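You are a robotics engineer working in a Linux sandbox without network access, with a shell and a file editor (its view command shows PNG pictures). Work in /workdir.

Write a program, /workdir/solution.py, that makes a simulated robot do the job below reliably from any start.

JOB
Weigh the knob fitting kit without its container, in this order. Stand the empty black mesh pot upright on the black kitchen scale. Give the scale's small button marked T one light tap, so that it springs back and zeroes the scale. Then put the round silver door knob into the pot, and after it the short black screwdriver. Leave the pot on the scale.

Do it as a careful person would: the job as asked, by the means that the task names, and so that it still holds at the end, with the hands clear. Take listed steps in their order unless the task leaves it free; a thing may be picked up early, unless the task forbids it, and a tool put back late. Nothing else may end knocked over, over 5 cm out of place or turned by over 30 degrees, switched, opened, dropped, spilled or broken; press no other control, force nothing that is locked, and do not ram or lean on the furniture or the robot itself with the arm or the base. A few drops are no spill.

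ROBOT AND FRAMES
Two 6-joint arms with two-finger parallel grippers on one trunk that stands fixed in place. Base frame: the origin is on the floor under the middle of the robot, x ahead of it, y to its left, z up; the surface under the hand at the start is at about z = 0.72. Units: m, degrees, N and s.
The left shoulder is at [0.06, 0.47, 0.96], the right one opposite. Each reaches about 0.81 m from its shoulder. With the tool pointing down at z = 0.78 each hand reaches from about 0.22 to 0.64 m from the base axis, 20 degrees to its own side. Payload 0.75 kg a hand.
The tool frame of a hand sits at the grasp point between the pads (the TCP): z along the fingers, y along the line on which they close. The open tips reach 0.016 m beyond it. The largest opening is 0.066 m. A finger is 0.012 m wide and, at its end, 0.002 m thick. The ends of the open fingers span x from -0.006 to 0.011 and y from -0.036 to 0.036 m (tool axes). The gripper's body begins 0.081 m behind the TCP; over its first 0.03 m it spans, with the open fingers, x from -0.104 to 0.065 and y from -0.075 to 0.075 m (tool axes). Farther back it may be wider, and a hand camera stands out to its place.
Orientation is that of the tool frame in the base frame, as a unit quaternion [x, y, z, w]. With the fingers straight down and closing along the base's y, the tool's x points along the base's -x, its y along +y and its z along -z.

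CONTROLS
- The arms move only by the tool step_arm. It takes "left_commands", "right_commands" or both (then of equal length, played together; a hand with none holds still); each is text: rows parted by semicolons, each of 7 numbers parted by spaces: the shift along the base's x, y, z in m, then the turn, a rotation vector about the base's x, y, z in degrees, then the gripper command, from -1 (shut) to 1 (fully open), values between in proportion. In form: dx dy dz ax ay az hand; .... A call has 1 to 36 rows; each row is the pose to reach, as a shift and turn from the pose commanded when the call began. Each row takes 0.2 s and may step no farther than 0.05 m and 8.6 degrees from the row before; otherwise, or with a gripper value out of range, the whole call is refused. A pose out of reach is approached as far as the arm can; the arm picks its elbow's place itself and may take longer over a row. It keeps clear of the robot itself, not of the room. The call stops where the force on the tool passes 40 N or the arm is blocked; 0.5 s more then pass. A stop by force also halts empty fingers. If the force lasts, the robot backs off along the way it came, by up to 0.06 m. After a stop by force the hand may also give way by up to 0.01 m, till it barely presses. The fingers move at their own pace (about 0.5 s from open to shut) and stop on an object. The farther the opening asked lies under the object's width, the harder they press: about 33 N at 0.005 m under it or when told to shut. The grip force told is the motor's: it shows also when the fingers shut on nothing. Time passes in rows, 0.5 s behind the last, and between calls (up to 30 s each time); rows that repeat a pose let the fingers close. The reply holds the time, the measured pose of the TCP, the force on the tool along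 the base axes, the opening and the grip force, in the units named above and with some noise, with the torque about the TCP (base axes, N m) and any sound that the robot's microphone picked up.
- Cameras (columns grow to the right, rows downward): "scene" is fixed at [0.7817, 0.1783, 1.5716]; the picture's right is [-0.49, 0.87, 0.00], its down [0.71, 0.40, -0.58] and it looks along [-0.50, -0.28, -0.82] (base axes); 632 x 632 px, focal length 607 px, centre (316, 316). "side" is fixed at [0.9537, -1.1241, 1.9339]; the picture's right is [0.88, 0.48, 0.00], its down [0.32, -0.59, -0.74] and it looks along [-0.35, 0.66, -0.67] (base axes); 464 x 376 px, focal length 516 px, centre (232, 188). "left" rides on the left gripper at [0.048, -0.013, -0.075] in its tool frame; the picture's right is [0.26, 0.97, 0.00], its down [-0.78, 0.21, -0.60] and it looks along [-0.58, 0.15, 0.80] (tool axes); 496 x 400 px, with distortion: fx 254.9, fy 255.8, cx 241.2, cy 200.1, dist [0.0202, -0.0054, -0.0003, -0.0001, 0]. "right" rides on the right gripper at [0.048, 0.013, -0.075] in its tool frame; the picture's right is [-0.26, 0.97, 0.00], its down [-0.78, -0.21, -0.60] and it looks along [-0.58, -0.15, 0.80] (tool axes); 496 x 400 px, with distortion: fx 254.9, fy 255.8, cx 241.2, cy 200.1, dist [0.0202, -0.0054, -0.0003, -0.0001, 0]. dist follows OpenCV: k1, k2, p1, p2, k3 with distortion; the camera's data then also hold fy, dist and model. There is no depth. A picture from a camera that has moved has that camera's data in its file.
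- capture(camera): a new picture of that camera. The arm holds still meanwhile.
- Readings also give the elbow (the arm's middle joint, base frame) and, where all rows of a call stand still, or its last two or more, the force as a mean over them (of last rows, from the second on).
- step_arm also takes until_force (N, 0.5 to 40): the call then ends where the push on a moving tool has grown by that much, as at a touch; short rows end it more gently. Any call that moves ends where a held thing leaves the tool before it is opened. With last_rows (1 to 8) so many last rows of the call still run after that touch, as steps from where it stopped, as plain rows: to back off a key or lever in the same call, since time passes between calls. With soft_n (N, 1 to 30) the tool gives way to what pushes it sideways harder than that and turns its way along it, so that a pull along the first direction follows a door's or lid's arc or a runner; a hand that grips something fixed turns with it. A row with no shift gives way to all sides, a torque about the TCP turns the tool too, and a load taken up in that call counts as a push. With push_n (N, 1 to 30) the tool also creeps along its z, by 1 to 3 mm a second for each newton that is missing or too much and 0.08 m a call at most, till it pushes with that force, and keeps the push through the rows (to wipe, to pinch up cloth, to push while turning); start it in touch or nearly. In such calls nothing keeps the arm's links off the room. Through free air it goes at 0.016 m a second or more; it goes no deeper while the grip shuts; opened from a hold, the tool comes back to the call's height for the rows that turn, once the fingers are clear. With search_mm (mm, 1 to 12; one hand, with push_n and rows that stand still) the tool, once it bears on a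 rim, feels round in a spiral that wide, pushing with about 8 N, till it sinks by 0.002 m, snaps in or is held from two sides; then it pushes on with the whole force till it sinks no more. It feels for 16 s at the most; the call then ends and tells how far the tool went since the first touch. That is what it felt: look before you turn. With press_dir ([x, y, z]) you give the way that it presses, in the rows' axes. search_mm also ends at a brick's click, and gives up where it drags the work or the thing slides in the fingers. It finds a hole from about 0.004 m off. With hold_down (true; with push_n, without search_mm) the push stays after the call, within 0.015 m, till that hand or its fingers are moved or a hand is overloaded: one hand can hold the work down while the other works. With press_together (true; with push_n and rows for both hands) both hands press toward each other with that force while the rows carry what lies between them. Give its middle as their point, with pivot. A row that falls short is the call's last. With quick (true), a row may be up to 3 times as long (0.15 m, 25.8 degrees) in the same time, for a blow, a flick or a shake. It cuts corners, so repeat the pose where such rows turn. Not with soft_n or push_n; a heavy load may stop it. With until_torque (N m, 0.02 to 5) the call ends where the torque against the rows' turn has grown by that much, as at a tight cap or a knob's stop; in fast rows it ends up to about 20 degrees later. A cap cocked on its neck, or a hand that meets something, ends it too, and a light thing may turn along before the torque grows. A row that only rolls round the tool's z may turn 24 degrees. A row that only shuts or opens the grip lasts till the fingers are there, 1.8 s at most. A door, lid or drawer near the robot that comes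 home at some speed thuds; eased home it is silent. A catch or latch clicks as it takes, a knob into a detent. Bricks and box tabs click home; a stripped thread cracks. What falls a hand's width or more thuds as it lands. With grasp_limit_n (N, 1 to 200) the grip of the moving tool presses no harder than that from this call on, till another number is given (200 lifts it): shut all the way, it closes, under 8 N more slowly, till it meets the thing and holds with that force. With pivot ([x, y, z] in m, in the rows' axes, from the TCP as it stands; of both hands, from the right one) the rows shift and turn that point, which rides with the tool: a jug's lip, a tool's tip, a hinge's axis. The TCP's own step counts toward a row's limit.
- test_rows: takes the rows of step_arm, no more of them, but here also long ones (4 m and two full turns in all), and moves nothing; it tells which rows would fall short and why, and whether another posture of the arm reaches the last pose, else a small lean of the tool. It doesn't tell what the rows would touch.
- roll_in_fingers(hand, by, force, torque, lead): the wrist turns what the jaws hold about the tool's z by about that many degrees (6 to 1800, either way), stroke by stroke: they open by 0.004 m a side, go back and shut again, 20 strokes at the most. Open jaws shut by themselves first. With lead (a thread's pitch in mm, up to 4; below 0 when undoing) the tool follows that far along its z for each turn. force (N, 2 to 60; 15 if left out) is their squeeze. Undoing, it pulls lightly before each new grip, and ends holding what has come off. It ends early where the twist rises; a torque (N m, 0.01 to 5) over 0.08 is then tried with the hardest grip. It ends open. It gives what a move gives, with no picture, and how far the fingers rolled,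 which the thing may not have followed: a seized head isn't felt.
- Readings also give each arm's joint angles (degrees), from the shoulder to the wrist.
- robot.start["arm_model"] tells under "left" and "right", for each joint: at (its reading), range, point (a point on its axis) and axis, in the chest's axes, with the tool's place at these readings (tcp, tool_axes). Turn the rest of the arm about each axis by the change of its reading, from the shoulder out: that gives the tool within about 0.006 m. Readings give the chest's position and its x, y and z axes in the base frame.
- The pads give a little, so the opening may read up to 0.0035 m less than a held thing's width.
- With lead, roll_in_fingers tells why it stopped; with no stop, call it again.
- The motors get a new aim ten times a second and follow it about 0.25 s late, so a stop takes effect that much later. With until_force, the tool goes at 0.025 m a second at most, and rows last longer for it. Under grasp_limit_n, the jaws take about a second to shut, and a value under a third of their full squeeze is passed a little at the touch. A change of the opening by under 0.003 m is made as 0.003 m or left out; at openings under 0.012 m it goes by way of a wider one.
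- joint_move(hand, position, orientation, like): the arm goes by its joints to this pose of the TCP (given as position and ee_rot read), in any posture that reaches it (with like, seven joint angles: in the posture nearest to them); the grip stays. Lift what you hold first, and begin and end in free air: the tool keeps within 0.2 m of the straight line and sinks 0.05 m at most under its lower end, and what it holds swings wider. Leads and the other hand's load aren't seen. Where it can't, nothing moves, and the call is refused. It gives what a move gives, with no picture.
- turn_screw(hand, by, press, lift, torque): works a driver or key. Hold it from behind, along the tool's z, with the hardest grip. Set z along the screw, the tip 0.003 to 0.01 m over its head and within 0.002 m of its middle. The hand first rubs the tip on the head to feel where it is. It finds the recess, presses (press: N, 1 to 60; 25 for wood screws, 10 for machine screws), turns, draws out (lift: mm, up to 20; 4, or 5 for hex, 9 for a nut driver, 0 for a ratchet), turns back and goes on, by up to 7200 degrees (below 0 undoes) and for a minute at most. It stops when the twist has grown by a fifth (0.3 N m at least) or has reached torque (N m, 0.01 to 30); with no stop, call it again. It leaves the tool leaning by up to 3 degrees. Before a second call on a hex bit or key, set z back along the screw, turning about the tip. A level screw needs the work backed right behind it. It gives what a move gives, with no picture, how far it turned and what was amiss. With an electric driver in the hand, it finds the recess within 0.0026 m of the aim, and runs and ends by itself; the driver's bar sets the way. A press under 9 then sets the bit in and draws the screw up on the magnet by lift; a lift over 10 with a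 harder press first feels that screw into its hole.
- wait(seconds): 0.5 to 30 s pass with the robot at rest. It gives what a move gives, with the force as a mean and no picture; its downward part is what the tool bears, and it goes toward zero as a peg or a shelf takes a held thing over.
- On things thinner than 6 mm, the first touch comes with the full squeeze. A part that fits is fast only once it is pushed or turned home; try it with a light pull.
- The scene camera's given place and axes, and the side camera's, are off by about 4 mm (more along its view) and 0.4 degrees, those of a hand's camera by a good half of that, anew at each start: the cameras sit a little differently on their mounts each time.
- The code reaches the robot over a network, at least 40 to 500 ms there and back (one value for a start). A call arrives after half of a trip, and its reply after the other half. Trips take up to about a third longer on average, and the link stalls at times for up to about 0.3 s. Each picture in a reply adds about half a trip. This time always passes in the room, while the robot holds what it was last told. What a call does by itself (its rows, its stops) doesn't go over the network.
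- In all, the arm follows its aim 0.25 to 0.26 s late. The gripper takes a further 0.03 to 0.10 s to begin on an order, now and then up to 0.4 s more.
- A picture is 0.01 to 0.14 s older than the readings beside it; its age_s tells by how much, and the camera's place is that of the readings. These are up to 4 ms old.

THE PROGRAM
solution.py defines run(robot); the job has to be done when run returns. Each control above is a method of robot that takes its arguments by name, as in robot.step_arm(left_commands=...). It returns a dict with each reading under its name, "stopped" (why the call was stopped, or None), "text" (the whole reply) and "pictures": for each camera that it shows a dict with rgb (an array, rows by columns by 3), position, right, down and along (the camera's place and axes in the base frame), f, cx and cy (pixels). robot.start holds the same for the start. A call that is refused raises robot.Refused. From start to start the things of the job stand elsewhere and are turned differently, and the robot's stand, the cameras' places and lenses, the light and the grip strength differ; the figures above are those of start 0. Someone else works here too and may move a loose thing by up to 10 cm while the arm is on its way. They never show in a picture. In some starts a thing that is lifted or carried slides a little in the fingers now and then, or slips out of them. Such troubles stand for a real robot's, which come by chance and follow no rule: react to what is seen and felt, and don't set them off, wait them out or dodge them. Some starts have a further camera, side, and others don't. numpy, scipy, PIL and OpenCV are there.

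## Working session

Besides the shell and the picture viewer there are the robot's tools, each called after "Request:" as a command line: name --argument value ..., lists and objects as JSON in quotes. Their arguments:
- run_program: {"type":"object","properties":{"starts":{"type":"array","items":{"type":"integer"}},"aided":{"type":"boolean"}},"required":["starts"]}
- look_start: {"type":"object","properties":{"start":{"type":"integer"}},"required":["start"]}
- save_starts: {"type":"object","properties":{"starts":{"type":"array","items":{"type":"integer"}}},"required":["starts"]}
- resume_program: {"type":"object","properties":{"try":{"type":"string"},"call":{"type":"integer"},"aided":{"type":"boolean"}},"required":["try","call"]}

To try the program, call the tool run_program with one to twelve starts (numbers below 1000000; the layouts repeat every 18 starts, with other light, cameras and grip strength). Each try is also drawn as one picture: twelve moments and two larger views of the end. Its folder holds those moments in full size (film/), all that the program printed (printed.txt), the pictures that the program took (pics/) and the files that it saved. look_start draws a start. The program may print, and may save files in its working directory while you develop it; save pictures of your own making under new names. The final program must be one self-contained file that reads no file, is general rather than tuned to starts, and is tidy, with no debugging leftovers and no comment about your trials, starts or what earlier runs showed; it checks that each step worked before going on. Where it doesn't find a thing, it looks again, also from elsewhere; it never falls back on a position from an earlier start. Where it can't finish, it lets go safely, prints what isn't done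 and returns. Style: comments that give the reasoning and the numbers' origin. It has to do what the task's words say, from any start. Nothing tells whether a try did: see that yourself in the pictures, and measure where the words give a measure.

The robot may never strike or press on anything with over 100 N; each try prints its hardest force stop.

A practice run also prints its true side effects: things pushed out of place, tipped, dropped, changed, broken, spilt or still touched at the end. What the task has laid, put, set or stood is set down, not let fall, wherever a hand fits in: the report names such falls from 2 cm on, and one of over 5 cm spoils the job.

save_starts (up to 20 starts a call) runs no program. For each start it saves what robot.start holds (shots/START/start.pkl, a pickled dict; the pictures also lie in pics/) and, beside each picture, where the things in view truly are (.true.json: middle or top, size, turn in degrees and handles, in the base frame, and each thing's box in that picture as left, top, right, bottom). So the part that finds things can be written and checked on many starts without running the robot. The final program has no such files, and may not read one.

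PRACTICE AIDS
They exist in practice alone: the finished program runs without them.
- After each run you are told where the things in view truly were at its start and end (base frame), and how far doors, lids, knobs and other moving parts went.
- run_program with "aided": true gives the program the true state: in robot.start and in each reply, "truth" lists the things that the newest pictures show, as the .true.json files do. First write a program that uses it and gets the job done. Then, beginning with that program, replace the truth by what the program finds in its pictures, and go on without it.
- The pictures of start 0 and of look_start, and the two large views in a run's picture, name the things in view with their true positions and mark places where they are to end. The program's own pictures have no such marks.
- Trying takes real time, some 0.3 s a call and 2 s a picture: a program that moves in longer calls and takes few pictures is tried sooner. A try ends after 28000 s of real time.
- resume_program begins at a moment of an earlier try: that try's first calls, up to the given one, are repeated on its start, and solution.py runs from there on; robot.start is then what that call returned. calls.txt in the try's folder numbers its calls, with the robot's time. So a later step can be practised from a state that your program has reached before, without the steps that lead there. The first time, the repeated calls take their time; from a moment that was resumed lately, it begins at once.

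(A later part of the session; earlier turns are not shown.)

```bash
cd /workdir && cat src/c_things.py src/d_find.py
```

```text
# ---------------------------------------------------------------- the things

# A place is six numbers: a thing's origin and the direction of its axis. All sizes were
# measured in the hand cameras' pictures.
BENCH = 0.72
# Behind the scale a white door lies on battens, between these heights.
DOOR_UNDERSIDE, DOOR_TOP = BENCH + 0.046, BENCH + 0.064
# The scale's origin is the middle of its top; its axis runs from the display to the pan.
SCALE_HALF, SCALE_CORNER, SCALE_HEIGHT = (0.1093, 0.0843), 0.020, 0.018
DISPLAY, DISPLAY_HALF = np.array([-0.0859, 0.0, 0.0004]), (0.0123, 0.0303)
BUTTON, BUTTON_TRAVEL = np.array([-0.086, -0.055, 0.003]), 0.002
PAN, PAN_HALF = np.array([0.018, 0.0, 0.0]), 0.070
# The pot's and the knob's origins are the middles of their feet. The knob stands on its head.
POT_RADIUS, POT_HEIGHT, POT_WALL, POT_FLOOR = 0.039, 0.098, 0.003, 0.003
# A profile lists radii by their distance along the axis.
POT_PROFILE = np.array([(0.0, POT_RADIUS), (POT_HEIGHT, POT_RADIUS)])
KNOB_RADIUS, KNOB_HEIGHT, KNOB_BRIM, STEM_RADIUS = 0.016, 0.028, 0.0055, 0.0079
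KNOB_PROFILE = np.array([(0.0, 0.013), (0.002, KNOB_RADIUS), (0.005, KNOB_RADIUS), (0.012, 0.006),
                         (KNOB_HEIGHT, STEM_RADIUS)])
# The screwdriver's origin is the middle of its handle; its axis runs to the tip.
DRIVER_PROFILE = np.array([(-0.026, 0.004), (-0.0215, 0.0145), (-0.018, 0.017), (-0.014, 0.0173),
                           (-0.001, 0.0168), (0.006, 0.0155), (0.016, 0.0123), (0.023, 0.0133),
                           (0.026, 0.0105), (0.0274, 0.0028), (0.064, 0.0028), (0.0676, 0.0005)])


def upright(point):
    return np.concatenate([point, UP])


def lies(place):
    return place[5] < 0.5


def scale_frame(place):
    return turn_z(np.arctan2(place[4], place[3]))


def on_scale(place, points):
    """Points given in the scale's own frame, in the base frame."""
    return place[:3] + points @ scale_frame(place).T


def spokes(axis, count):
    """Unit vectors all round an axis."""
    first = unit(np.cross(axis, [0.6, 0.48, 0.64]))   # any direction that no axis here takes
    angles = np.arange(count)[:, None] * 2 * np.pi / count
    return np.cos(angles) * first + np.sin(angles) * np.cross(axis, first)


def hoop(place, eye, along, radius, count, section=(1e-5, 1e-5), inner=False):
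    """The outer or inner edge of a ring round a thing's axis, as it shows from the eye.

    The section holds the half width and half height of the ring's oval cross-section.
    """
    axis = unit(place[3:])
    outward = spokes(axis, count)
    middle = place[:3] + along * axis + radius * outward
    tangents = np.cross(axis, outward)
    rising = unit(np.cross(tangents, middle - eye))
    rising *= np.where((dot(rising, outward) < 0) != inner, -1, 1)[:, None]
    wide, high = section[0] * dot(rising, outward), section[1] * (rising @ axis)
    bulge = (section[0] * wide[:, None] * outward + section[1] * high[:, None] * axis) / np.hypot(wide, high)[:, None]
    return Outline(middle + bulge, tangents, rising, np.ones(count, bool))


def flanks(place, eye, profile, stations):
    """The two side edges of a turned shape at these distances along its axis."""
    axis = unit(place[3:])
    radius = np.interp(stations, *profile.T)
    slope = (np.interp(stations + 0.001, *profile.T) - np.interp(stations - 0.001, *profile.T)) / 0.002
    middle = place[:3] + stations[:, None] * axis
    rays = unit(middle - eye)
    sideways = np.cross(axis, rays)
    # The edge lies where the surface's normal is square to the ray.
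    cosine = slope * (rays @ axis) / np.linalg.norm(sideways, axis=1)
    shown, cosine = np.abs(cosine) < 0.8, np.clip(cosine, -0.8, 0.8)[:, None]
    edges = []
    for side in (-1, 1):
        outward = cosine * np.cross(unit(sideways), axis) + side * np.sqrt(1 - cosine**2) * unit(sideways)
        edges.append(Outline(middle + radius[:, None] * outward, axis + slope[:, None] * outward,
                             outward - slope[:, None] * axis, shown))
    return join(*edges)


@functools.cache
def rounded_box(half, corner, spacing):
    """Points round a rectangle with rounded corners, and their outward directions."""
    points, outward = [], []
    for quarter in range(4):
        out, along = level(quarter * np.pi / 2), level((quarter + 1) * np.pi / 2)
        depth, length = half[quarter % 2], half[1 - quarter % 2] - max(corner, 0.002)
        for shift in np.linspace(-length, length, int(2 * length / spacing) + 1):
            points.append(depth * out + shift * along)
            outward.append(out)
        for angle in np.radians([15, 35, 55, 75]) if corner else []:
            outward.append(level(quarter * np.pi / 2 + angle))
            points.append((depth - corner) * out + length * along + corner * outward[-1])
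    return np.array(points), np.array(outward)


def scale_outline(place, eye, rough=False):
    """The top's rounded edge, which shows 1.9 mm below the top, and the pale display.

    On the near side the scale's flank and shadow blur the edge, so that is for rough searches.
    """
    rim, outward = rounded_box(SCALE_HALF, SCALE_CORNER, 0.008)
    window, out_of_window = rounded_box(DISPLAY_HALF, 0, 0.003)
    points = on_scale(place, np.concatenate([rim - 0.0019 * UP, window + DISPLAY]))
    rising = np.concatenate([outward, -out_of_window]) @ scale_frame(place).T
    shown = (dot(eye - points, rising) < 0.01) | (np.arange(len(points)) >= len(rim)) | rough
    return Outline(points, np.cross(UP, rising), rising, shown)


def aslant(place, eye):
    """The sine of the angle between a thing's axis and the line of sight."""
    return np.linalg.norm(np.cross(unit(place[3:]), unit(place[:3] - eye)))


def off_axis(place, eye, points, along):
    """How far from a thing's axis the rays through the points pass that height on it."""
    axis, rays = unit(place[3:]), points - eye
    centre = place[:3] + along * axis
    return np.linalg.norm(eye + rays * ((centre - eye) @ axis / (rays @ axis))[:, None] - centre, axis=1)


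def pot_outline(place, eye, rough=False):
    """Both edges of the rim, the outer edge of the foot and, if seen from the side, the mesh wall's edges."""
    rim = (place, eye, POT_HEIGHT - 0.004, POT_RADIUS + 0.0002, 48, (0.0016, 0.004))
    # Where the black floor lies behind the rim, the rim's edges don't show.
    edges = [edge._replace(shown=off_axis(place, eye, edge.points, 0.005) > POT_RADIUS + 0.004)
             for edge in (hoop(*rim), hoop(*rim, inner=True))]
    wall = flanks(place, eye, POT_PROFILE, np.r_[0.045:0.087:0.0015])
    return join(*edges, hoop(place, eye, 0.0035, POT_RADIUS, 40, (0.0015, 0.005)),
                wall._replace(shown=wall.shown & (aslant(place, eye) > 0.72)))


def fallen_knob_outline(place, eye):
    """The upper side of the stem and of the head's edge."""
    axis = unit(place[3:])
    stem = flanks(place, eye, np.array([(0.012, 0.0043), (KNOB_HEIGHT, 0.0067)]), np.r_[0.014:0.027:0.0015])
    clear = (off_axis(place, eye, stem.points, 0.003) > KNOB_RADIUS) | ((eye - place[:3]) @ axis > 0.003)
    end = hoop(place, eye, KNOB_HEIGHT, STEM_RADIUS, 24)
    # A face mirrors the room, not the wood, if it is turned about midway between the eye and the sky.
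    upper = spokes(axis, 36) @ unit(UP + unit(eye - place[:3])) > 0.35
    return join(stem._replace(shown=stem.shown & clear),
                end._replace(shown=(end.rising @ axis > 0.4) & (spokes(axis, 24)[:, 2] > 0)),
                *(hoop(place, eye, 0.003, 0.0135, 36, (0.002, 0.003), inner)._replace(shown=upper) for inner in (False, True)))


def knob_outline(place, eye, rough=False):
    """The brim and the stem's end: the faces that look up show grey, the others mirror the wood."""
    if lies(place):
        return fallen_knob_outline(place, eye)
    brim = hoop(place, eye, KNOB_BRIM, KNOB_RADIUS - 0.001, 40)
    end = hoop(place, eye, KNOB_HEIGHT, STEM_RADIUS, 20)
    clear = np.min([off_axis(place, eye, brim.points, along) for along in np.linspace(0.012, KNOB_HEIGHT, 5)], axis=0)
    # The end shows against the wood, and against the stem's own side, but not against the brim.
    return join(brim._replace(shown=clear > STEM_RADIUS + 0.001),
                end._replace(shown=off_axis(place, eye, end.points, KNOB_BRIM) > KNOB_RADIUS))


def driver_outline(place, eye, rough=False):
    """The black handle and the black end of the shaft.

    The end gets many points for its size: it tells the way round, and other dark things lack it.
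    """
    axis, sine = unit(place[3:]), aslant(place, eye)
    neck = flanks(place, eye, DRIVER_PROFILE, np.r_[0.010:0.020:0.003])
    parts = [flanks(place, eye, DRIVER_PROFILE, np.r_[-0.016:0.009:0.003, 0.0545:0.0655:0.001]),
             neck._replace(shown=neck.shown & (sine > 0.9))]
    for along, radius, rounding, way in ((-0.0178, 0.0095, 0.0078, -1), (0.023, 0.0092, 0.004, 1)):
        end = hoop(place, eye, along, radius, 24, (rounding, rounding))
        # Only the arc that bounds the handle's end shows.
        parts.append(end._replace(shown=way * (end.rising @ axis) > 0.1 * sine))
    return join(*parts)


@dataclasses.dataclass(frozen=True, eq=False)
class Thing:
    """A thing as it rests on the bench."""
    name: str
    profile: np.ndarray
    height: float       # of its origin over the bench
    pitch: float        # of its axis over the level, in degrees
    outline: object
    channel: str        # the image in which that outline shows
    proof: float        # the least score that proves it: midway between true and false finds
    blob: tuple = ()    # the radius and the height of the spot it makes on the bench
    shade: tuple = ()   # the range of that spot's brightness over that of the wood around it

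    def axis(self, heading):
        return np.cos(np.radians(self.pitch)) * level(heading) + np.sin(np.radians(self.pitch)) * UP

    def axes(self, step):
        """The ways its axis may point, so many degrees apart."""
        return [self.axis(heading) for heading in np.radians(np.arange(0, 360, step))] if self.pitch < 90 else [UP]


SCALE = Thing("scale", None, SCALE_HEIGHT, 0, scale_outline, "light", 0.6)
POT = Thing("pot", POT_PROFILE, 0.0, 90, pot_outline, "shadows", 0.4, (POT_RADIUS, 0.003), (0.0, 0.85))
KNOB = Thing("knob", KNOB_PROFILE, 0.0, 90, knob_outline, "warmth", 0.5, (KNOB_RADIUS, 0.012), (0.7, 1.5))
# On its side, the knob rests on its head's edge and its stem's end.
FALLEN_KNOB = dataclasses.replace(KNOB, height=0.0163, pitch=-19, blob=(0.02, 0.012), shade=(0.6, 1.5))
# The screwdriver rests on its handle's belly and collar.
DRIVER = Thing("screwdriver", DRIVER_PROFILE, 0.016, -6.5, driver_outline, "both", 0.48, (0.02, 0.016), (0.0, 0.8))


def solid_points(thing, place, margin=0.0):
    """Points all over a turned thing, or that far outside it."""
    stations = np.linspace(thing.profile[0, 0], thing.profile[-1, 0], 24)[:, None, None]
    radii = np.interp(stations, *thing.profile.T) + margin
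    stations += np.linspace(-margin, margin, 24)[:, None, None]
    return place[:3] + (stations * place[3:] + radii * spokes(place[3:], 12)).reshape(-1, 3)


def scale_corners(scale):
    return on_scale(scale, np.array([[x, y, 0] for x in (-1, 1) for y in (-1, 1)]) * [*SCALE_HALF, 0])


def over_scale(scale, points):
    return (np.abs((points - scale[:3]) @ scale_frame(scale))[..., :2] < SCALE_HALF).all(axis=-1)


def at_scale(thing, place, scale):
    """Whether a thing is on the scale or within 1 cm of it."""
    return over_scale(scale, solid_points(thing, place, 0.01)).any()


def ground(scale, points):
    """The height of what lies under these points: the scale or the bench."""
    return BENCH + SCALE_HEIGHT * over_scale(scale, points)


def at_rest(thing, place, scale):
    """The place at the height and pitch at which the thing comes to rest there."""
    if not lies(place):
        return upright([*place[:2], ground(scale, place[:3])])
    heading = unit(place[3:] * [1, 1, 0])
    stations = np.union1d(thing.profile[:, 0], np.arange(thing.profile[0, 0], thing.profile[-1, 0], 0.003))
    radii = np.interp(stations, *thing.profile.T)
    pitches = np.radians(np.arange(-40, 40, 0.5))[:, None]
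    under = ground(scale, place[:3] + (stations * np.cos(pitches) + radii * np.sin(pitches))[..., None] * heading)
    heights = (under + radii * np.cos(pitches) - stations * np.sin(pitches)).max(axis=1)
    # It settles where its centre of mass is lowest; that of either thing lies about 8 mm along its axis.
    best = (heights + 0.008 * np.sin(pitches[:, 0])).argmin()
    return np.array([*place[:2], heights[best], *(np.cos(pitches[best]) * heading + np.sin(pitches[best]) * UP)])


def outline_in(view, thing, place, rough=False):
    """A thing's outline in a view. Against the scale's top, even black things show lighter."""
    outline = thing.outline(place, view.eye, rough)
    if thing is SCALE or view.scale is None:
        return outline
    rays = outline.points - view.eye
    dark = over_scale(view.scale, view.eye + rays * (view.scale[2] - view.eye[2]) / rays[:, 2:])
    return outline._replace(rising=np.where(dark[:, None], -outline.rising, outline.rising))


# ---------------------------------------------------------------- finding things

# A thing's place, how well its outline lies on edges there (0 to 1), and the share of it in view.
Sighting = namedtuple("Sighting", "place score in_view")


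def blobs(view, thing, low, high, count):
    """The points of the bench between two corners where a blob of the thing's size stands out."""
    cell = thing.blob[0] / 6
    x, y = np.meshgrid(*(np.arange(a - 12 * cell, b + 12 * cell, cell) for a, b in zip(low, high)), indexing="ij")
    points = np.dstack([x, y, np.full(x.shape, BENCH + thing.blob[1])])
    seen = view.sees(points).astype(np.float32)
    flat = sample(view.images[thing.channel], view.project(points)) * seen

    def mean(cells):
        return cv2.GaussianBlur(flat, (0, 0), cells) / (cv2.GaussianBlur(seen, (0, 0), cells) + 1e-6)

    # Broad edges and corners stand out less than a blob that differs from all its sides.
    middle, around = mean(3), mean(2)
    sides = [np.roll(np.where(seen > 0, around, np.nan), (round(12 * way[0]), round(12 * way[1])), (0, 1))
             for way in map(level, np.arange(8) * np.pi / 4)]
    contrast = np.nan_to_num(np.sort(sides, axis=0)[2] - middle) * seen
    contrast[:12], contrast[-12:], contrast[:, :12], contrast[:, -12:] = 0, 0, 0, 0
    peaks = (contrast == maximum_filter(contrast, 9)) & (contrast > LEAST_EDGE)
    return points[peaks][np.argsort(-contrast[peaks])[:count]]


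def level_shifts(reach, step):
    span = np.arange(-reach, reach + step / 2, step)
    return np.stack(np.meshgrid(span, span, [0.0]), axis=-1).reshape(-1, 3)


def best_shift(view, thing, place, reach, step):
    """The score and place where the outline lies best on edges, shifted sideways within the reach."""
    shifts = level_shifts(reach, step)
    outline = outline_in(view, thing, place, rough=True)
    pixels = view.project(outline.points[outline.shown] + shifts[:, None])
    scores = edge_scores(view, thing.channel, pixels, view.trace(outline)[1][outline.shown],
                         max(1.0, 0.6 * step * view.pixels_per_metre(place[:3])))
    return scores.max(), place + [*shifts[scores.argmax()], 0, 0, 0]


def on_wood(view, thing, place):
    """The share of wood in a band 4 to 9 mm outside a thing's silhouette, the scale apart.

    This tells a loose thing from a like-shaped part of a larger one. Wood is from 1.5 to 7.5
    warmer than a black or silver thing.
    """
    def outside(points):
        hull = cv2.convexHull(np.clip(view.project(points), -4000, 4000).astype(np.int32))
        mask = cv2.fillConvexPoly(np.ones(view.hidden.shape, np.uint8), hull, 0)
        return cv2.distanceTransform(mask, cv2.DIST_L2, 3) / view.pixels_per_metre(place[:3])

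    away, warmth = outside(solid_points(thing, place)), view.images["warmth"]
    band = (away > 0.004) & (away < 0.009) & (view.hidden == 0) & (outside(scale_corners(view.scale)) > 0.008)
    inside = (away == 0) & (view.hidden == 0)
    if not band.any() or not inside.any():
        return 0.0
    step = warmth[band] - np.percentile(warmth[inside], 20)
    return ((step > 1.5) & (step < 7.5)).mean()


def refine(view, thing, place, reach, height=0.0005, tilt=0.002):
    """Fit a thing that is known to within the reach; its height and tilt may give as told."""
    turn = max(tilt, 0.2) if lies(place) else tilt
    spread = np.array([0.02, 0.02, height, turn, turn, tilt])
    pixels = max(reach * view.pixels_per_metre(place[:3]), 3)
    values, _, in_view = fit_edges(lambda trial: [(view, outline_in(view, thing, trial))],
                                   thing.channel, place, place, spread, np.geomspace(pixels, 2.5, 4))
    place = np.concatenate([values[:3], unit(values[3:])])
    outline = outline_in(view, thing, place)
    pixels, normals = view.trace(outline)
    # The shapes are known to about half a millimetre.
    blur = max(1.0, 0.0006 * view.pixels_per_metre(place[:3]))
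    score = edge_scores(view, thing.channel, pixels[outline.shown], normals[outline.shown], blur)
    return Sighting(place, score if thing in (SCALE, POT) else score * on_wood(view, thing, place), in_view)


def shade(view, thing, place):
    """The brightness of a thing's blob over that of the wood around it."""
    middle = np.array([*place[:2], BENCH + thing.blob[1]])
    ring = thing.blob[0] * spokes(UP, 24)
    inside, outside = (sample(view.images["light"], view.project(points[view.sees(points)]))
                       for points in (middle + 0.55 * ring, middle + 1.8 * ring))
    return np.median(inside) / np.percentile(outside, 70) if len(inside) and len(outside) else np.nan


def search(view, thing, low, high):
    """Sightings of a thing on the bench between two corners, the best first."""
    axes = thing.axes(10)
    if thing is SCALE:
        # A lamp's glare can whiten half of its top, so it is tried everywhere, not just at dark blobs.
        step = 0.011
        seeds = np.mgrid[low[0] + 7 * step:high[0]:14 * step, low[1] + 7 * step:high[1]:14 * step].reshape(2, -1).T
    else:
        step = thing.blob[0] / 6
        seeds = blobs(view, thing, low, high, 8 if len(axes) > 1 else 30)
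    guesses = [best_shift(view, thing, np.array([*seed[:2], BENCH + thing.height, *axis]), 7 * step, step)
               for axis in axes for seed in seeds]
    tried, sightings = [], []
    for score, place in sorted(guesses, key=lambda guess: -guess[0]):
        if len(tried) == 5 or score < 0.15:
            break
        if (all(np.linalg.norm(place[:3] - other[:3]) > 4 * step or place[3:] @ other[3:] < 0.9 for other in tried)
                and (thing is SCALE or thing.shade[0] < shade(view, thing, place) < thing.shade[1])):
            tried.append(place)
            sightings.append(refine(view, thing, place, 1.5 * step))
    return sorted(sightings, key=lambda sighting: -sighting.score)


def sight(view, thing, place, reach, height=0.0005, share=0.35, proof=None):
    """The thing's place if it shows within the reach and the height of where it is expected, else None.

    At least that share of it must be in view, with the score given as proof, or else the thing's own.
    """
    step = 3 / view.pixels_per_metre(place[:3])
    # From one turn to the next, a lying thing's far end moves by about a step.
    turns = np.arange(-0.25, 0.25, step / 0.05) if lies(place) else [0.0]
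    guesses = [best_shift(view, thing, np.concatenate([place[:3] + rise * UP, turn_z(turn) @ place[3:]]), reach, step)
               for turn in turns for rise in (-height, 0.0, height)]
    guesses.sort(key=lambda guess: -guess[0])
    best = max((refine(view, thing, guess, 1.5 * step, height) for _, guess in guesses[:2]),
               key=lambda sighting: sighting.score)
    return best.place if best.score > (proof or thing.proof) and best.in_view > share else None


def compared(view, before, moved):
    """The view with an image of what has changed since its camera's earlier one, but for the bodies known to have moved.

    The camera is put right by where it showed the scale; None if it didn't.
    """
    scale = sight(before, SCALE, view.scale, 0.02)
    if scale is None:
        return None
    view, before = copy.deepcopy(view), copy.deepcopy(before)
    for each in (view, before):
        each.eye += view.scale[:3] - scale[:3]
    for body in moved:
        view.hide(body)
    # A hand comes back to its waiting place within a few millimetres, which this warp makes up for.
    corners = [each.project(scale_corners(view.scale)).astype(np.float32) for each in (before, view)]

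    def warped(image):
        return cv2.warpPerspective(image, cv2.getPerspectiveTransform(*corners), image.shape[::-1])

    lighter, warmer = (view.images[channel] - warped(before.images[channel]) for channel in ("shadows", "warmth"))
    lighter -= np.median(lighter)
    # What has only darkened may be a shadow, so it counts less. The grain reaches 0.5, the things 3 and more.
    change = np.hypot(np.maximum(lighter, -0.6 * lighter), 1.5 * (warmer - np.median(warmer)))
    seen = (1 - view.hidden) * warped(1 - before.hidden) > 0.99
    view.images["change"] = np.where(seen, np.clip((change - 0.5) / 2.5, 0, 1), np.nan)
    return view


def find_by_change(views, thing, pot):
    """The place on or at the scale, beside the pot, where a thing's body fills what has changed; or None.

    A black thing on the black scale has no outline to search for. Seen from several sides,
    though, all of its body has changed in every view, and the air round it hasn't in some.
    """
    scale = views[0].scale

    def fit(place, reach, step):
        place, shifts = at_rest(thing, place, scale), level_shifts(reach, step)
        points = np.array([solid_points(thing, place, margin)[::2] for margin in (-0.002, 0.007)])[:, None] + shifts[:, None]
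        change = np.array([sample(view.images["change"], view.project(points), np.nan) for view in views])
        body, air = (change * (np.linalg.norm((points - pot[:3])[..., :2], axis=-1) > POT_RADIUS - POT_WALL)).swapaxes(0, 1)
        # A point that no view shows counts as half changed.
        scores = ((np.nansum(body, axis=0) + 0.1) / (np.isfinite(body).sum(axis=0) + 0.2)
                  - 0.5 * np.nan_to_num(np.fmin.reduce(air), nan=0.5)).mean(axis=1)
        return scores.max(), place + [*shifts[scores.argmax()], 0, 0, 0]

    def polish(place):
        for reach, step, turn in ((0.008, 0.002, 8), (0.004, 0.001, 3), (0.002, 0.001, 2)):
            score, place = max((fit(np.concatenate([place[:3], turn_z(angle) @ place[3:]]), reach, step)
                                for angle in np.radians(turn * np.arange(-2, 3))), key=itemgetter(0))
        return score, place

    guesses = [fit(np.concatenate([scale[:3] + shift, axis]), 0.015, 0.006)
               for shift in level_shifts(0.126, 0.036) for axis in thing.axes(20)]
    score, place = max((polish(place) for _, place in heapq.nlargest(4, guesses, key=itemgetter(0))), key=itemgetter(0))
    # The thing scores 0.6 or more; other changes, such as the display's, up to 0.5.
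    return at_rest(thing, place, scale) if score > 0.57 and at_scale(thing, place, scale) else None


def door_in(view):
    """The lowest and the highest corner of what a view shows of the door, or None.

    It is told from the wood by being at least as light, and less warm.
    """
    x, y = np.mgrid[view.scale[0] - 0.1:view.scale[0] + 0.3:0.003, -0.6:0.6:0.003]
    pale = x > view.scale[0] + SCALE_HALF[0]
    bench = np.dstack([x, y, np.full(x.shape, BENCH)])
    wood = view.project(bench[~pale & view.sees(bench) & ~over_scale(view.scale, bench)])
    if not len(wood):
        return None
    light, warmth = view.images["light"], view.images["warmth"]
    white = (light > 0.85 * np.median(sample(light, wood))) & (warmth < np.median(sample(warmth, wood)) - 2.5)
    for height in (DOOR_UNDERSIDE, DOOR_TOP):
        pale &= sample(white * (1 - view.hidden), view.project(np.dstack([x, y, np.full(x.shape, height)]))) > 0.5
    # Other pale things, such as the knob, are under 3 cm across.
    points = bench[cv2.morphologyEx(pale.astype(np.uint8), cv2.MORPH_OPEN, np.ones((11, 11))) > 0]
    return (points.min(axis=0), points.max(axis=0)) if len(points) else None


def read_display(view, scale):
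    """The display seen square on, at 0.5 mm a pixel, from 0 (blank) to 1 (ink); None if it is hidden."""
    down, right = np.mgrid[-0.0105:0.0106:0.0005, -0.028:0.0281:0.0005]
    points = on_scale(scale, DISPLAY - np.dstack([down, right, 0 * down]))
    light = sample(view.images["light"], view.project(points))
    blank, ink = np.percentile(light, [75, 2])
    if not view.sees(points).all() or blank - ink < FULL_EDGE:
        return None
    return np.clip((blank - light) / (blank - ink), 0, 1).astype(np.float32)


def shows_zero(display):
    """Whether the text is as short as "0 g", which is 26 mm wide; each further digit adds 11 mm."""
    return np.ptp(np.flatnonzero(display.max(axis=0) > 0.5)) * 0.0005 < 0.0315


def same_reading(first, second):
    """Whether two views of the display agree in every stroke, once lined up."""
    first, second = (cv2.GaussianBlur(display, (0, 0), 1.5) for display in (first, second))
    return min(np.abs(np.roll(first, (down, right), (0, 1)) - second).max()
               for down in range(-3, 4) for right in range(-3, 4)) < 0.4


def knob_in_pot(view, pot):
    """Where the knob stands from the pot's foot, or None. It shows through the mesh, pale on the black floor."""
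    shifts = level_shifts(0.021, 0.002) + POT_FLOOR * UP
    shifts = shifts[np.linalg.norm(shifts[:, :2], axis=1) < POT_RADIUS - KNOB_RADIUS]

    def disc(radius, height):
        return pot[:3] + height * UP + np.concatenate([part * radius * spokes(UP, 12) for part in (0.4, 0.6, 0.8)])

    knob = np.concatenate([disc(KNOB_RADIUS, KNOB_BRIM), disc(STEM_RADIUS, KNOB_HEIGHT)[::3]])
    light = sample(view.images["light"], view.project(knob + shifts[:, None])).mean(axis=1)
    floor = np.median(sample(view.images["light"], view.project(disc(POT_RADIUS, POT_FLOOR))))
    # The knob stands out by 1.3 or more, the sheen of the bare floor by up to 0.6.
    return shifts[light.argmax()] if light.max() - floor > 0.9 else None
```

```bash
cd /workdir && cat src/e_arm.py src/f_calib.py src/g_plan.py
```

```text
# ---------------------------------------------------------------- arms

MAX_OPENING = 0.066
# Joint errors under this are left alone: the motors wobble by about as much.
JOINT_SLACK = np.radians([0.05, 0.15, 0.15, 0.2, 0.15, 0.3])

# What a hand holds: its place in the tool's axes from the fingertips, and the grasp that took it.
Load = namedtuple("Load", "thing held grasp")


class Setback(Exception):
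    """A step went wrong in a way that another try may mend."""


def friction_lag(joints):
    """What the joints rest short of their aim after moving the negative (first row) and the positive way.

    Measured as reading less command, in degrees. The shoulder's friction grows with what it lifts.
    """
    elbow = UPPER_ARM * np.sin(joints[1] + CRANK)
    wrist = elbow + FOREARM * np.sin(joints[1] + joints[2])
    return np.radians([[0.17, 1.0 + 4.0 * elbow + 1.6 * wrist, 0.85, 0.1, 0.25, 0.15],
                       [-0.17, 0.19, 0.0, -0.1, -0.25, -0.1]])


class Arm:
    """One arm, steered by its fingertips' true place, with its joints' friction fed forward."""

    def __init__(self, robot, side):
        self.robot, self.side = robot, side
        self.offsets = np.zeros(6)   # true joint angles less their readings
        self.mount = np.zeros(3)     # true camera place less the given one, in tool axes
        self.sag = np.zeros(6)       # what the joints have lately lagged beyond their friction
        self.opening = MAX_OPENING
        self.load = None
        self.note(robot.start)
        # Rows count from the pose last commanded, which no reply tells: None while it isn't known.
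        self.command = None
        self.goal = self.pose()

    def note(self, reply):
        axes = Rotation.from_quat(reply[self.side + "_ee_rot"]).as_matrix()
        self.joints = inverse(self.side, np.array(reply[self.side + "_position"]), axes)
        self.width = reply[self.side + "_grip_width"]

    def pose(self):
        """Where the fingertips and the tool's axes truly are."""
        tcp, axes = forward(self.side, self.joints + self.offsets)
        return tcp + axes @ FINGERTIPS, axes

    def miss(self):
        """Where the fingertips are from where they were sent."""
        return self.pose()[0] - self.goal[0]

    def joints_for(self, tips, axes):
        return inverse(self.side, tcp_for(tips, axes), axes)

    def route(self, start, end):
        """Poses along a straight line between two, a row apart, starting and ending gently.

        The hand turns as it would if the joints went evenly: so the wrist never straightens
        on the way, and its last joint keeps off its stops. Rows of more than 24 mm or 5 degrees
        on average would put so much torque on the motors that it counts as a collision.
        """
        first, last = self.joints_for(*start), self.joints_for(*end)
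        count = int(max(np.linalg.norm(end[0] - start[0]) / 0.024, np.abs(last - first).max() / np.radians(5))) + 2
        parts = (1 - np.cos(np.pi * np.arange(1, count) / count)) / 2
        return [(start[0] + part * (end[0] - start[0]), forward(self.side, first + part * (last - first))[1])
                for part in parts] + [end]

    def commands_for(self, poses):
        """The commands that bring the fingertips to these poses, and the joints' readings then."""
        wanted = self.joints.copy()
        lag = self.joints - inverse(self.side, *self.command)
        commands = []
        for pose in poses:
            change = self.joints_for(*pose) - self.offsets - wanted
            moves = np.abs(change) > JOINT_SLACK
            wanted[moves] += change[moves]
            lag = np.where(moves, np.where(change < 0, *friction_lag(wanted)) + self.sag, lag)
            joints = wanted - lag
            joints[2] = max(joints[2], CRANK + np.radians(12))   # never quite stretched
            commands.append(forward(self.side, joints))
        return commands, wanted

    def play(self, rows):
        """Send rows of shifts and turns; tells why the call ended early, or None."""
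        grip = 2 * self.opening / MAX_OPENING - 1
        text = ";".join(" ".join(f"{value:.5f}" for value in (*row, grip)) for row in rows)
        reply = self.robot.step_arm(**{self.side + "_commands": text})
        self.note(reply)
        return reply["stopped"] or ("a pose was out of reach" if "out of reach" in reply["text"] else None)

    def send(self, commands):
        """Play the commands, in as many rows and calls as they need."""
        path, last = [], self.command
        for tcp, axes in commands:
            # A row may step 0.05 m and 8.6 degrees, so longer steps are split.
            turn = turn_between(last[1], axes)
            count = int(max(np.linalg.norm(tcp - last[0]) / 0.049, np.linalg.norm(turn) / 0.148)) + 1
            path += [(last[0] + part * (tcp - last[0]), Rotation.from_rotvec(part * turn).as_matrix() @ last[1])
                     for part in np.arange(1, count + 1) / count]
            last = (tcp, axes)
        for first in range(0, len(path), 36):
            batch, start, self.command = path[first:first + 36], self.command, None
            stopped = self.play([[*(tcp - start[0]), *np.degrees(turn_between(start[1], axes))] for tcp, axes in batch])
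            if stopped:
                raise Setback(f"the {self.side} arm {stopped}")
            self.command = batch[-1]

    def follow(self, poses):
        """Go through these poses in one sweep."""
        commands, wanted = self.commands_for(poses)
        self.send(commands)
        self.goal = poses[-1]
        # Only a little of each error is taken up, since most of it is wobble.
        self.sag += 0.15 * np.clip(self.joints - wanted, -0.01, 0.01)

    def settle(self, within):
        """In free air: correct until the fingertips are within this distance of their goal."""
        for _ in range(4):
            if np.linalg.norm(self.miss()) < within:
                break
            self.follow([self.goal])

    def lift(self, height):
        tips, axes = self.goal
        self.follow(self.route(self.goal, (pulled_in(self.side, tips + height * UP, axes), axes)))

    def lower(self, tips):
        """Go down in a line, in ever shorter steps; False if something bore the hand or its load first.

        The force readings are mostly friction, so a touch is told by the hand's lagging.
        In free air it ends within 4 mm of its goal; 6 mm are a push of about 12 N.
        """
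        (start, axes), drop = self.goal, self.goal[0][2] - tips[2]
        for height in (0.085, 0.068, 0.052, 0.037, 0.025, 0.016, 0.009, 0.004, 0.0):
            if height < drop - 0.004:
                self.follow([(tips + height / drop * (start - tips), axes)])
                if self.miss()[2] > 0.006:
                    self.follow([(self.pose()[0], axes)])
                    return False
        return True

    def transfer(self, tips, axes):
        """Swing through free air by the joints; after that the command is known exactly."""
        joints = self.joints_for(tips, axes) - self.offsets
        command = forward(self.side, joints - friction_lag(joints).mean(axis=0))
        # The left arm's joints count mirrored, and the readings hold a third joint that is fixed.
        mirror = [-1, 1, 1, -1, 1, -1] if self.side == "left" else 1
        self.command = None
        self.note(self.robot.joint_move(
            hand=self.side, position=command[0].tolist(),
            orientation=Rotation.from_matrix(command[1]).as_quat().tolist(),
            like=np.insert(np.degrees(joints * mirror), 2, 0.0).tolist()))
        self.command, self.goal = command, (tips, axes)

    def regain(self, height):
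        """After a stop: go straight up into free air by plain shifts, and take a known command."""
        tips, axes = self.pose()
        target = pulled_in(self.side, np.array([*tips[:2], max(height, tips[2])]), axes)
        count = int(np.linalg.norm(target - tips) / 0.015) + 1
        self.play([[*(part * (target - tips)), 0, 0, 0] for part in np.arange(1, count + 1) / count])
        self.transfer(target, axes)

    def grip(self, opening):
        """Set the jaws and wait for them; a row that only moves them lasts till they are there."""
        self.opening = opening
        self.send([self.command] * 2)

    def let_go(self, opening):
        self.load = None
        self.grip(opening)

    def holds(self):
        """The thinnest thing, the pot's mesh, holds the jaws 2 mm apart."""
        return self.width > 0.001

    def check_load(self):
        if not self.holds():
            raise Setback(f"the {self.load.thing.name} slipped out of the hand")


# ---------------------------------------------------------------- calibration

def finger_outline(shift):
    """The open fingers' edges that stand against the background, in the tool frame."""
    points, tangents, rising = [], [], []
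    for side in (-1, 1):
        low = FINGERTIPS + [-0.0049, side * MAX_OPENING / 2, 0]
        high = FINGERTIPS + [0.0049, side * MAX_OPENING / 2, 0]
        # Where each edge starts, how it runs and which side of it is open: fitted to pictures.
        for start, run, open_side in (
                (low, 0.04 * np.array([-0.37, 0.11 * side, -1]), [-1, -side, 0]),
                (high + [0, 0.002 * side, 0], 0.03 * np.array([0.19, 0.49 * side, -1]), [1, 0.2 * side, 0.5]),
                (low, high - low, [0, -side, 0])):
            for part in np.linspace(0.1, 0.9, 12):
                points.append(start + part * run)
                tangents.append(unit(run))
                rising.append(open_side)
    return Outline(np.array(points) + shift, np.array(tangents), np.array(rising, float), np.ones(len(points), bool))


def fit_mount(views):
    """The camera's shift on its mount, from where the open fingers show, and the fit's support."""
    bare = [copy.copy(view) for view in views]
    for view in bare:
        view.hidden, view.eye, view.axes = view.border, view.nominal, view.turn
    return fit_edges(lambda shift: [(view, finger_outline(-shift)) for view in bare], "light",
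                     np.zeros(3), np.zeros(3), np.full(3, 0.002), (14, 8, 4, 3))[:2]


def match_scale(view, scale):
    """Points of the scale with their pixels and normals, found with the camera left free.

    None if the scale doesn't show well enough.
    """
    free = copy.copy(view)

    def model(values):
        free.axes = view.axes @ Rotation.from_rotvec(values[:3]).as_matrix()
        free.eye = view.eye + values[3:]
        return [(free, outline)]

    # The hand's angle errs by up to 6 degrees, and its place by as much as 4 more would make.
    outline = scale_outline(scale, view.eye, rough=True)
    steps = np.radians(np.arange(-10.5, 11, 1.5))
    turns = np.array([[a, b, c] for a in steps for b in steps for c in steps[2:-2]])
    rays = np.einsum("nj,tkj->tnk", (outline.points - view.eye) @ view.axes,
                     view.axes @ Rotation.from_rotvec(-turns).as_matrix())
    scores = edge_scores(view, "light", view.project(view.eye + rays), view.trace(outline)[1], 5.0)
    spread = np.array([0.06, 0.06, 0.06, 0.012, 0.012, 0.012])
    values = fit_edges(model, "light", [*turns[scores.argmax()], 0, 0, 0], np.zeros(6), spread, (16, 10))[0]
    outline = scale_outline(scale, view.eye)
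    values, support, in_view = fit_edges(model, "light", values, np.zeros(6), spread, (8, 5, 3))
    if support < 0.7 or in_view < 0.5:
        return None
    pixels, normals = model(values)[0][0].trace(outline)
    shifts, found = edge_shifts(free, "light", pixels, normals, 2.5)
    found &= outline.shown
    return view, ((outline.points - scale[:3]) @ scale_frame(scale))[found], (pixels + shifts[:, None] * normals)[found], normals[found]


def fit_offsets(matches, scale, mounts):
    """Both arms' joint offsets and the scale's place that explain all matches, and the misfit.

    The scale's place came from another camera, so it may give by that camera's error.
    """
    def unpack(values):
        return (dict(zip(SHOULDER, values[:12].reshape(2, 6))),
                np.concatenate([scale[:3] + [*values[12:14], 0], turn_z(values[14]) @ scale[3:]]))

    def errors(values):
        offsets, place = unpack(values)
        return np.concatenate([
            dot(view.place(offsets[view.side], mounts[view.side]).project(on_scale(place, points)) - pixels, normals)
            for view, points, pixels, normals in matches])

    # The wrist's joints make most of the hand's error in angle.
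    spread = np.array([*np.radians([1.2, 0.6, 0.6, 2.5, 2.5, 2.5] * 2), 0.01, 0.01, np.radians(1.5)])
    values = np.zeros(15)
    for tolerance in (20.0, 1.0):
        values = least_squares(lambda trial: np.concatenate([robust(errors(trial), tolerance) / 1.5, trial / spread]),
                               values, x_scale=spread).x
    return *unpack(values), np.percentile(np.abs(errors(values)), 80)


# ---------------------------------------------------------------- planning

# A way to take a thing: the fingertips' pose, the width it has there, and the opening to come with.
Grasp = namedtuple("Grasp", "tips axes width opening")
# A block with rounded corners that stands on the bench: the place of its top's middle,
# its half sizes, the corners' radius, and the gap to it that is ample.
Obstacle = namedtuple("Obstacle", "place half corner ample")
HEADINGS = np.radians(np.arange(-165, 166, 15))
# The gap kept to the pot's wall inside it: 1.5 mm for the cameras and as much for the wobble.
POT_GAP = 0.003
# By how much the jaws open beyond a thing's width to let go of it in the pot.
RELEASE = 0.005
# The last look at a thing is from this far over the grasp, where the fingers still clear its top.
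HOVER = 0.035
# The gripper's underside, from the fingertips; its extent is given with the robot.
BODY = np.array([[x, y, -0.081] for x in np.linspace(-0.104, 0.065, 12)
                 for y in np.linspace(-0.075, 0.075, 11)]) - FINGERTIPS


def hand_points(opening):
    """Points along the fingers' edges and over the gripper's underside, from the fingertips."""
    parts = np.linspace(0, 1, 16)[:, None, None, None, None]
    corners = np.array([finger_corners(opening, side) for side in (-1, 1)])
    edges = corners[:, :-1] + parts * np.diff(corners, axis=1)
    return np.concatenate([edges.reshape(-1, 3) - FINGERTIPS, BODY])


def pot_obstacle(pot):
    return Obstacle(upright(pot[:3] + POT_HEIGHT * UP), (POT_RADIUS, POT_RADIUS), POT_RADIUS, 0.03)


def surroundings(view, pot):
    """The obstacles round a thing that is to be taken. The door's battens stand 1 cm out from under it."""
    obstacles, door = [pot_obstacle(pot), Obstacle(view.scale, SCALE_HALF, SCALE_CORNER, 0.003)], door_in(view)
    if door is not None:
        low, high = door
        obstacles.append(Obstacle(upright([*(low + high)[:2] / 2, DOOR_TOP]), (high - low)[:2] / 2, 0.0, 0.03))
    return obstacles


def gap(points, obstacle):
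    """The least distance from the points to an obstacle."""
    local = (points - obstacle.place[:3]) @ scale_frame(obstacle.place)
    beside = np.linalg.norm(np.maximum(np.abs(local[:, :2]) - obstacle.half + obstacle.corner, 0), axis=1)
    return np.hypot(np.maximum(beside - obstacle.corner, 0), np.maximum(local[:, 2], 0)).min()


def camera_pose(side, point, axes, distance):
    """The fingertips' place at which the point shows just above them, that far from the camera."""
    ahead = np.array(MOUNTS[side][0]) + distance * np.array([-np.sin(0.33), 0.0, np.cos(0.33)])
    return pulled_in(side, point - axes @ (ahead - FINGERTIPS), axes, SPARE)


def best_heading(side, point, frame, tips_for, worth=lambda tips, axes: 1.0):
    """The easiest pose near a point that turns the frame about the vertical, as (ease, tips, axes).

    tips_for(axes) places the fingertips; they must also reach the hover over that. worth(tips, axes)
    caps the ease, for what else matters.
    """
    options = []
    for heading in bearing(side, point) + HEADINGS:
        axes = turn_z(heading) @ frame
        tips = tips_for(axes)
        value = min(ease(side, tips, axes), ease(side, tips + HOVER * UP, axes))
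        if value > 0:
            value = min(value, worth(tips, axes))
        # Other things being equal, the hand faces away from the shoulder.
        options.append((value + 0.05 * np.cos(heading - bearing(side, point)) - 0.05, tips, axes))
    return max(options, key=itemgetter(0))


def plan_stand(side, held, spot):
    """The easiest pose in which the held pot stands upright at the spot, as (ease, tips, axes)."""
    frame = Rotation.align_vectors([UP, [0, 1, 0]], [held[3:], [0, 1, 0]], [1e6, 1])[0].as_matrix()
    return best_heading(side, spot, frame, lambda axes: spot - axes @ held[:3])


def plan_pinch(side, pot, spot):
    """A pinch on the pot's wall from which it can be stood at the spot, with the least lean that does; or None."""
    options = []
    for lean in np.radians(np.arange(0, 31, 5)):
        for wall in (-1, 1):
            # 22 mm down, the tips bear on the mesh and the pads on the rim, so that the pot can't tip.
            value, tips, axes = best_heading(
                side, pot[:3], hand_axes(0.0, lean), lambda axes: pot[:3] + wall * POT_RADIUS * axes[:, 1]
                + (POT_HEIGHT - 0.022) * UP + 0.011 * axes[:, 2] * [1, 1, 0])
            value = min(value, plan_stand(side, in_hand(pot, tips, axes), spot)[0], 0.7)
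            if value > 0:
                options.append((value - 0.5 * lean, Grasp(tips, axes, POT_WALL, 0.032)))
    return max(options, key=itemgetter(0))[1] if options else None


def headroom(tips, axes):
    """How well the gripper's wide body keeps over the other things on the bench; under 0 is too low.

    The things to be weighed are up to 35 mm high. Behind them lies a door on battens, 64 mm high.
    """
    body = tips + BODY @ axes.T
    return (body[:, 2] - BENCH - np.where(body[:, 0] > tips[0], 0.07, 0.045)).min() / 0.005


def room(opening, obstacles):
    """A worth for best_heading: the room that the hand has, from 0 at a gap of 2 mm to 1 at an ample one."""
    points = hand_points(opening)

    def worth(tips, axes):
        return min(headroom(tips, axes), *((gap(tips + points @ axes.T, obstacle) - 0.002) / (obstacle.ample - 0.002)
                                           for obstacle in obstacles))
    return worth


def plan_tap(side, button, pot):
    """The pose at which the shut fingers' lowest edge touches the button's middle."""
    def tips_for(axes):
        corners = (finger_corners(0.0, 1)[0, :2] - FINGERTIPS) @ axes.T
        return button - corners[corners[:, 2].argmin()]

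    options = [(*best_heading(side, button, hand_axes(0.0, lean), tips_for, room(0.0, [pot_obstacle(pot)])), lean)
               for lean in np.radians([10, 15, 20, 25, 30])]
    value, tips, axes, _ = max(options, key=lambda option: option[0] - 0.5 * option[3] + (option[0] > 0))
    if value < 0:
        raise Setback("the button is out of reach")
    return tips, axes


def deepest(load, hand, floor):
    """The fingertips' place from the pot's foot at which load and fingers reach deepest into it.

    Both are points from the fingertips. The load stays above the floor given; None if it doesn't fit.
    """
    # What is this far from the fingertips stays outside the pot.
    hand = hand[np.linalg.norm(hand[:, :2], axis=1) < 3 * POT_RADIUS]

    def fit(height):
        below = hand[hand[:, 2] + height < POT_HEIGHT + POT_GAP]
        return cv2.minEnclosingCircle(np.concatenate([load, below])[:, :2].astype(np.float32) * 1000)

    limit = 1000 * (POT_RADIUS - POT_WALL / 2 - POT_GAP)
    low, high = floor - load[:, 2].min(), 2 * POT_HEIGHT
    if fit(high)[1] > limit:
        return None
    while high - low > 0.0005:
        low, high = (low, (low + high) / 2) if fit((low + high) / 2)[1] <= limit else ((low + high) / 2, high)
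    return np.array([*(-np.array(fit(high)[0]) / 1000), high])


def plan_drop(side, thing, held, width, pot, knob=None):
    """The pose in the pot at which to let go of a thing, as (cost, tips, axes), or None.

    held is the thing's place in the tool's axes, from the fingertips, and knob is where that stands
    from the pot's foot. The cost is the thing's fall, with a little added for a slant and a hard pose.
    """
    load, hand = solid_points(thing, held), hand_points(width + RELEASE)
    # The screwdriver stays above the knob, wherever that is.
    floor = POT_FLOOR + (KNOB_HEIGHT if thing is DRIVER else 0.002)
    options = []
    for lean in np.radians(np.arange(-60, 61, 3)):
        frame = hand_axes(0.0, lean)
        offset = deepest(load @ frame.T, hand @ frame.T, floor)
        if offset is not None:
            fall = offset[2] + (load @ frame[2]).min() - POT_FLOOR
            options.append((fall + 0.01 * np.arccos(abs(held[3:] @ frame[2])), lean, frame.T @ offset))
    best = None
    for cost, lean, offset in sorted(options):
        if best is not None and cost > best[0]:
            break
        value, tips, axes = best_heading(side, pot[:3], hand_axes(0.0, lean),
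                                         lambda axes: pot[:3] + axes @ offset, headroom)
        cost += 0.003 * (1 - value)
        if knob is not None:
            # A tip that lands on the knob's stem may stay there, so it keeps 9 mm off its edge.
            points = tips + load @ axes.T - pot[:3]
            cost += 2 * max(STEM_RADIUS + 0.009 - np.linalg.norm((points[points[:, 2].argmin()] - knob)[:2]), 0)
        if value > 0 and (best is None or cost < best[0]):
            best = (cost, tips, axes)
    return best


def in_hand(place, tips, axes):
    return np.concatenate([(place[:3] - tips) @ axes, place[3:] @ axes])


def from_hand(held, tips, axes):
    return np.concatenate([tips + axes @ held[:3], axes @ held[3:]])


def knob_grasps(side, knob, obstacles, height, opening):
    """Grasps of the standing knob's stem, with the fingertips at about this height over its foot."""
    for lean in np.radians(np.arange(0, 37, 6)):
        value, tips, axes = best_heading(side, knob[:3], hand_axes(0.0, lean),
                                         lambda axes: knob[:3] + height * UP + 0.008 * (UP + axes[:, 2]),
                                         room(opening, obstacles))
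        yield value, Grasp(tips, axes, 2 * STEM_RADIUS, opening)


def cross_grasps(side, thing, place, scale, obstacles, station, toward):
    """Grasps across a lying thing at this distance along its axis.

    The fingers slant toward the end that is to go into the pot first (1 or -1 along the axis),
    which then points down more steeply there. The hand rolls round the axis as reach and room need.
    """
    middle = place[:3] + station * place[3:]
    width = 2 * np.interp(station, *thing.profile.T)
    opening = width + 0.016
    worth = room(opening, obstacles)
    ends = np.concatenate([finger_corners(opening, finger)[0] for finger in (-1, 1)]) - FINGERTIPS
    for turn in (0.0, np.pi):
        for lean in np.radians(np.arange(-32, 33, 8)) * toward * np.cos(turn):
            options = []
            for roll in np.radians(np.arange(-36, 37, 6)):
                axes = (Rotation.from_rotvec(roll * place[3:]).as_matrix()
                        @ hand_axes(np.arctan2(place[4], place[3]) + turn, lean))
                # The fingertips pass the axis by 10 mm if they can while they stay 3 mm over the ground.
                corners = middle + ends @ axes.T
                depth = min(0.010, ((corners[:, 2] - ground(scale, corners)).min() - 0.003) / -axes[2, 2])
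                tips = middle + depth * axes[:, 2]
                value = min(ease(side, tips, axes), ease(side, tips + HOVER * UP, axes), worth(tips, axes),
                            (depth - 0.003) / 0.007)
                options.append((value * (1 - abs(roll)), Grasp(tips, axes, width, opening)))
            yield max(options, key=itemgetter(0))


def plan_grasp(side, thing, place, scale, pot, obstacles):
    """The grasp from which the thing gets into the pot best, or None."""
    if thing is DRIVER:
        # It sits firmest by its handle's thickest part; failing that, it is taken by the shaft.
        holds = [cross_grasps(side, thing, place, scale, obstacles, *hold) for hold in ((-0.010, 1), (0.037, -1))]
    elif lies(place):
        # Its head overhangs the stem, so it is taken across the head.
        holds = [cross_grasps(side, thing, place, scale, obstacles, 0.0035, 1)]
    else:
        # By the stem's end it hangs farthest below the fingertips. At the scale its pose isn't known,
        # so there the fingers come wider and lower, to catch it even if it leans or lies.
        holds = [knob_grasps(side, place, obstacles, 0.012, 0.046)] if at_scale(thing, place, scale) else []
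        holds.append(knob_grasps(side, place, obstacles, 0.017, 0.034))
    for grasps in holds:
        options = []
        for value, grasp in grasps:
            drop = value > 0 and plan_drop(side, thing, in_hand(place, grasp.tips, grasp.axes), grasp.width, pot)
            if drop:
                options.append((drop[0] + 0.015 * (1 - value), grasp))
        if options:
            return min(options, key=itemgetter(0))[1]
    return None
```

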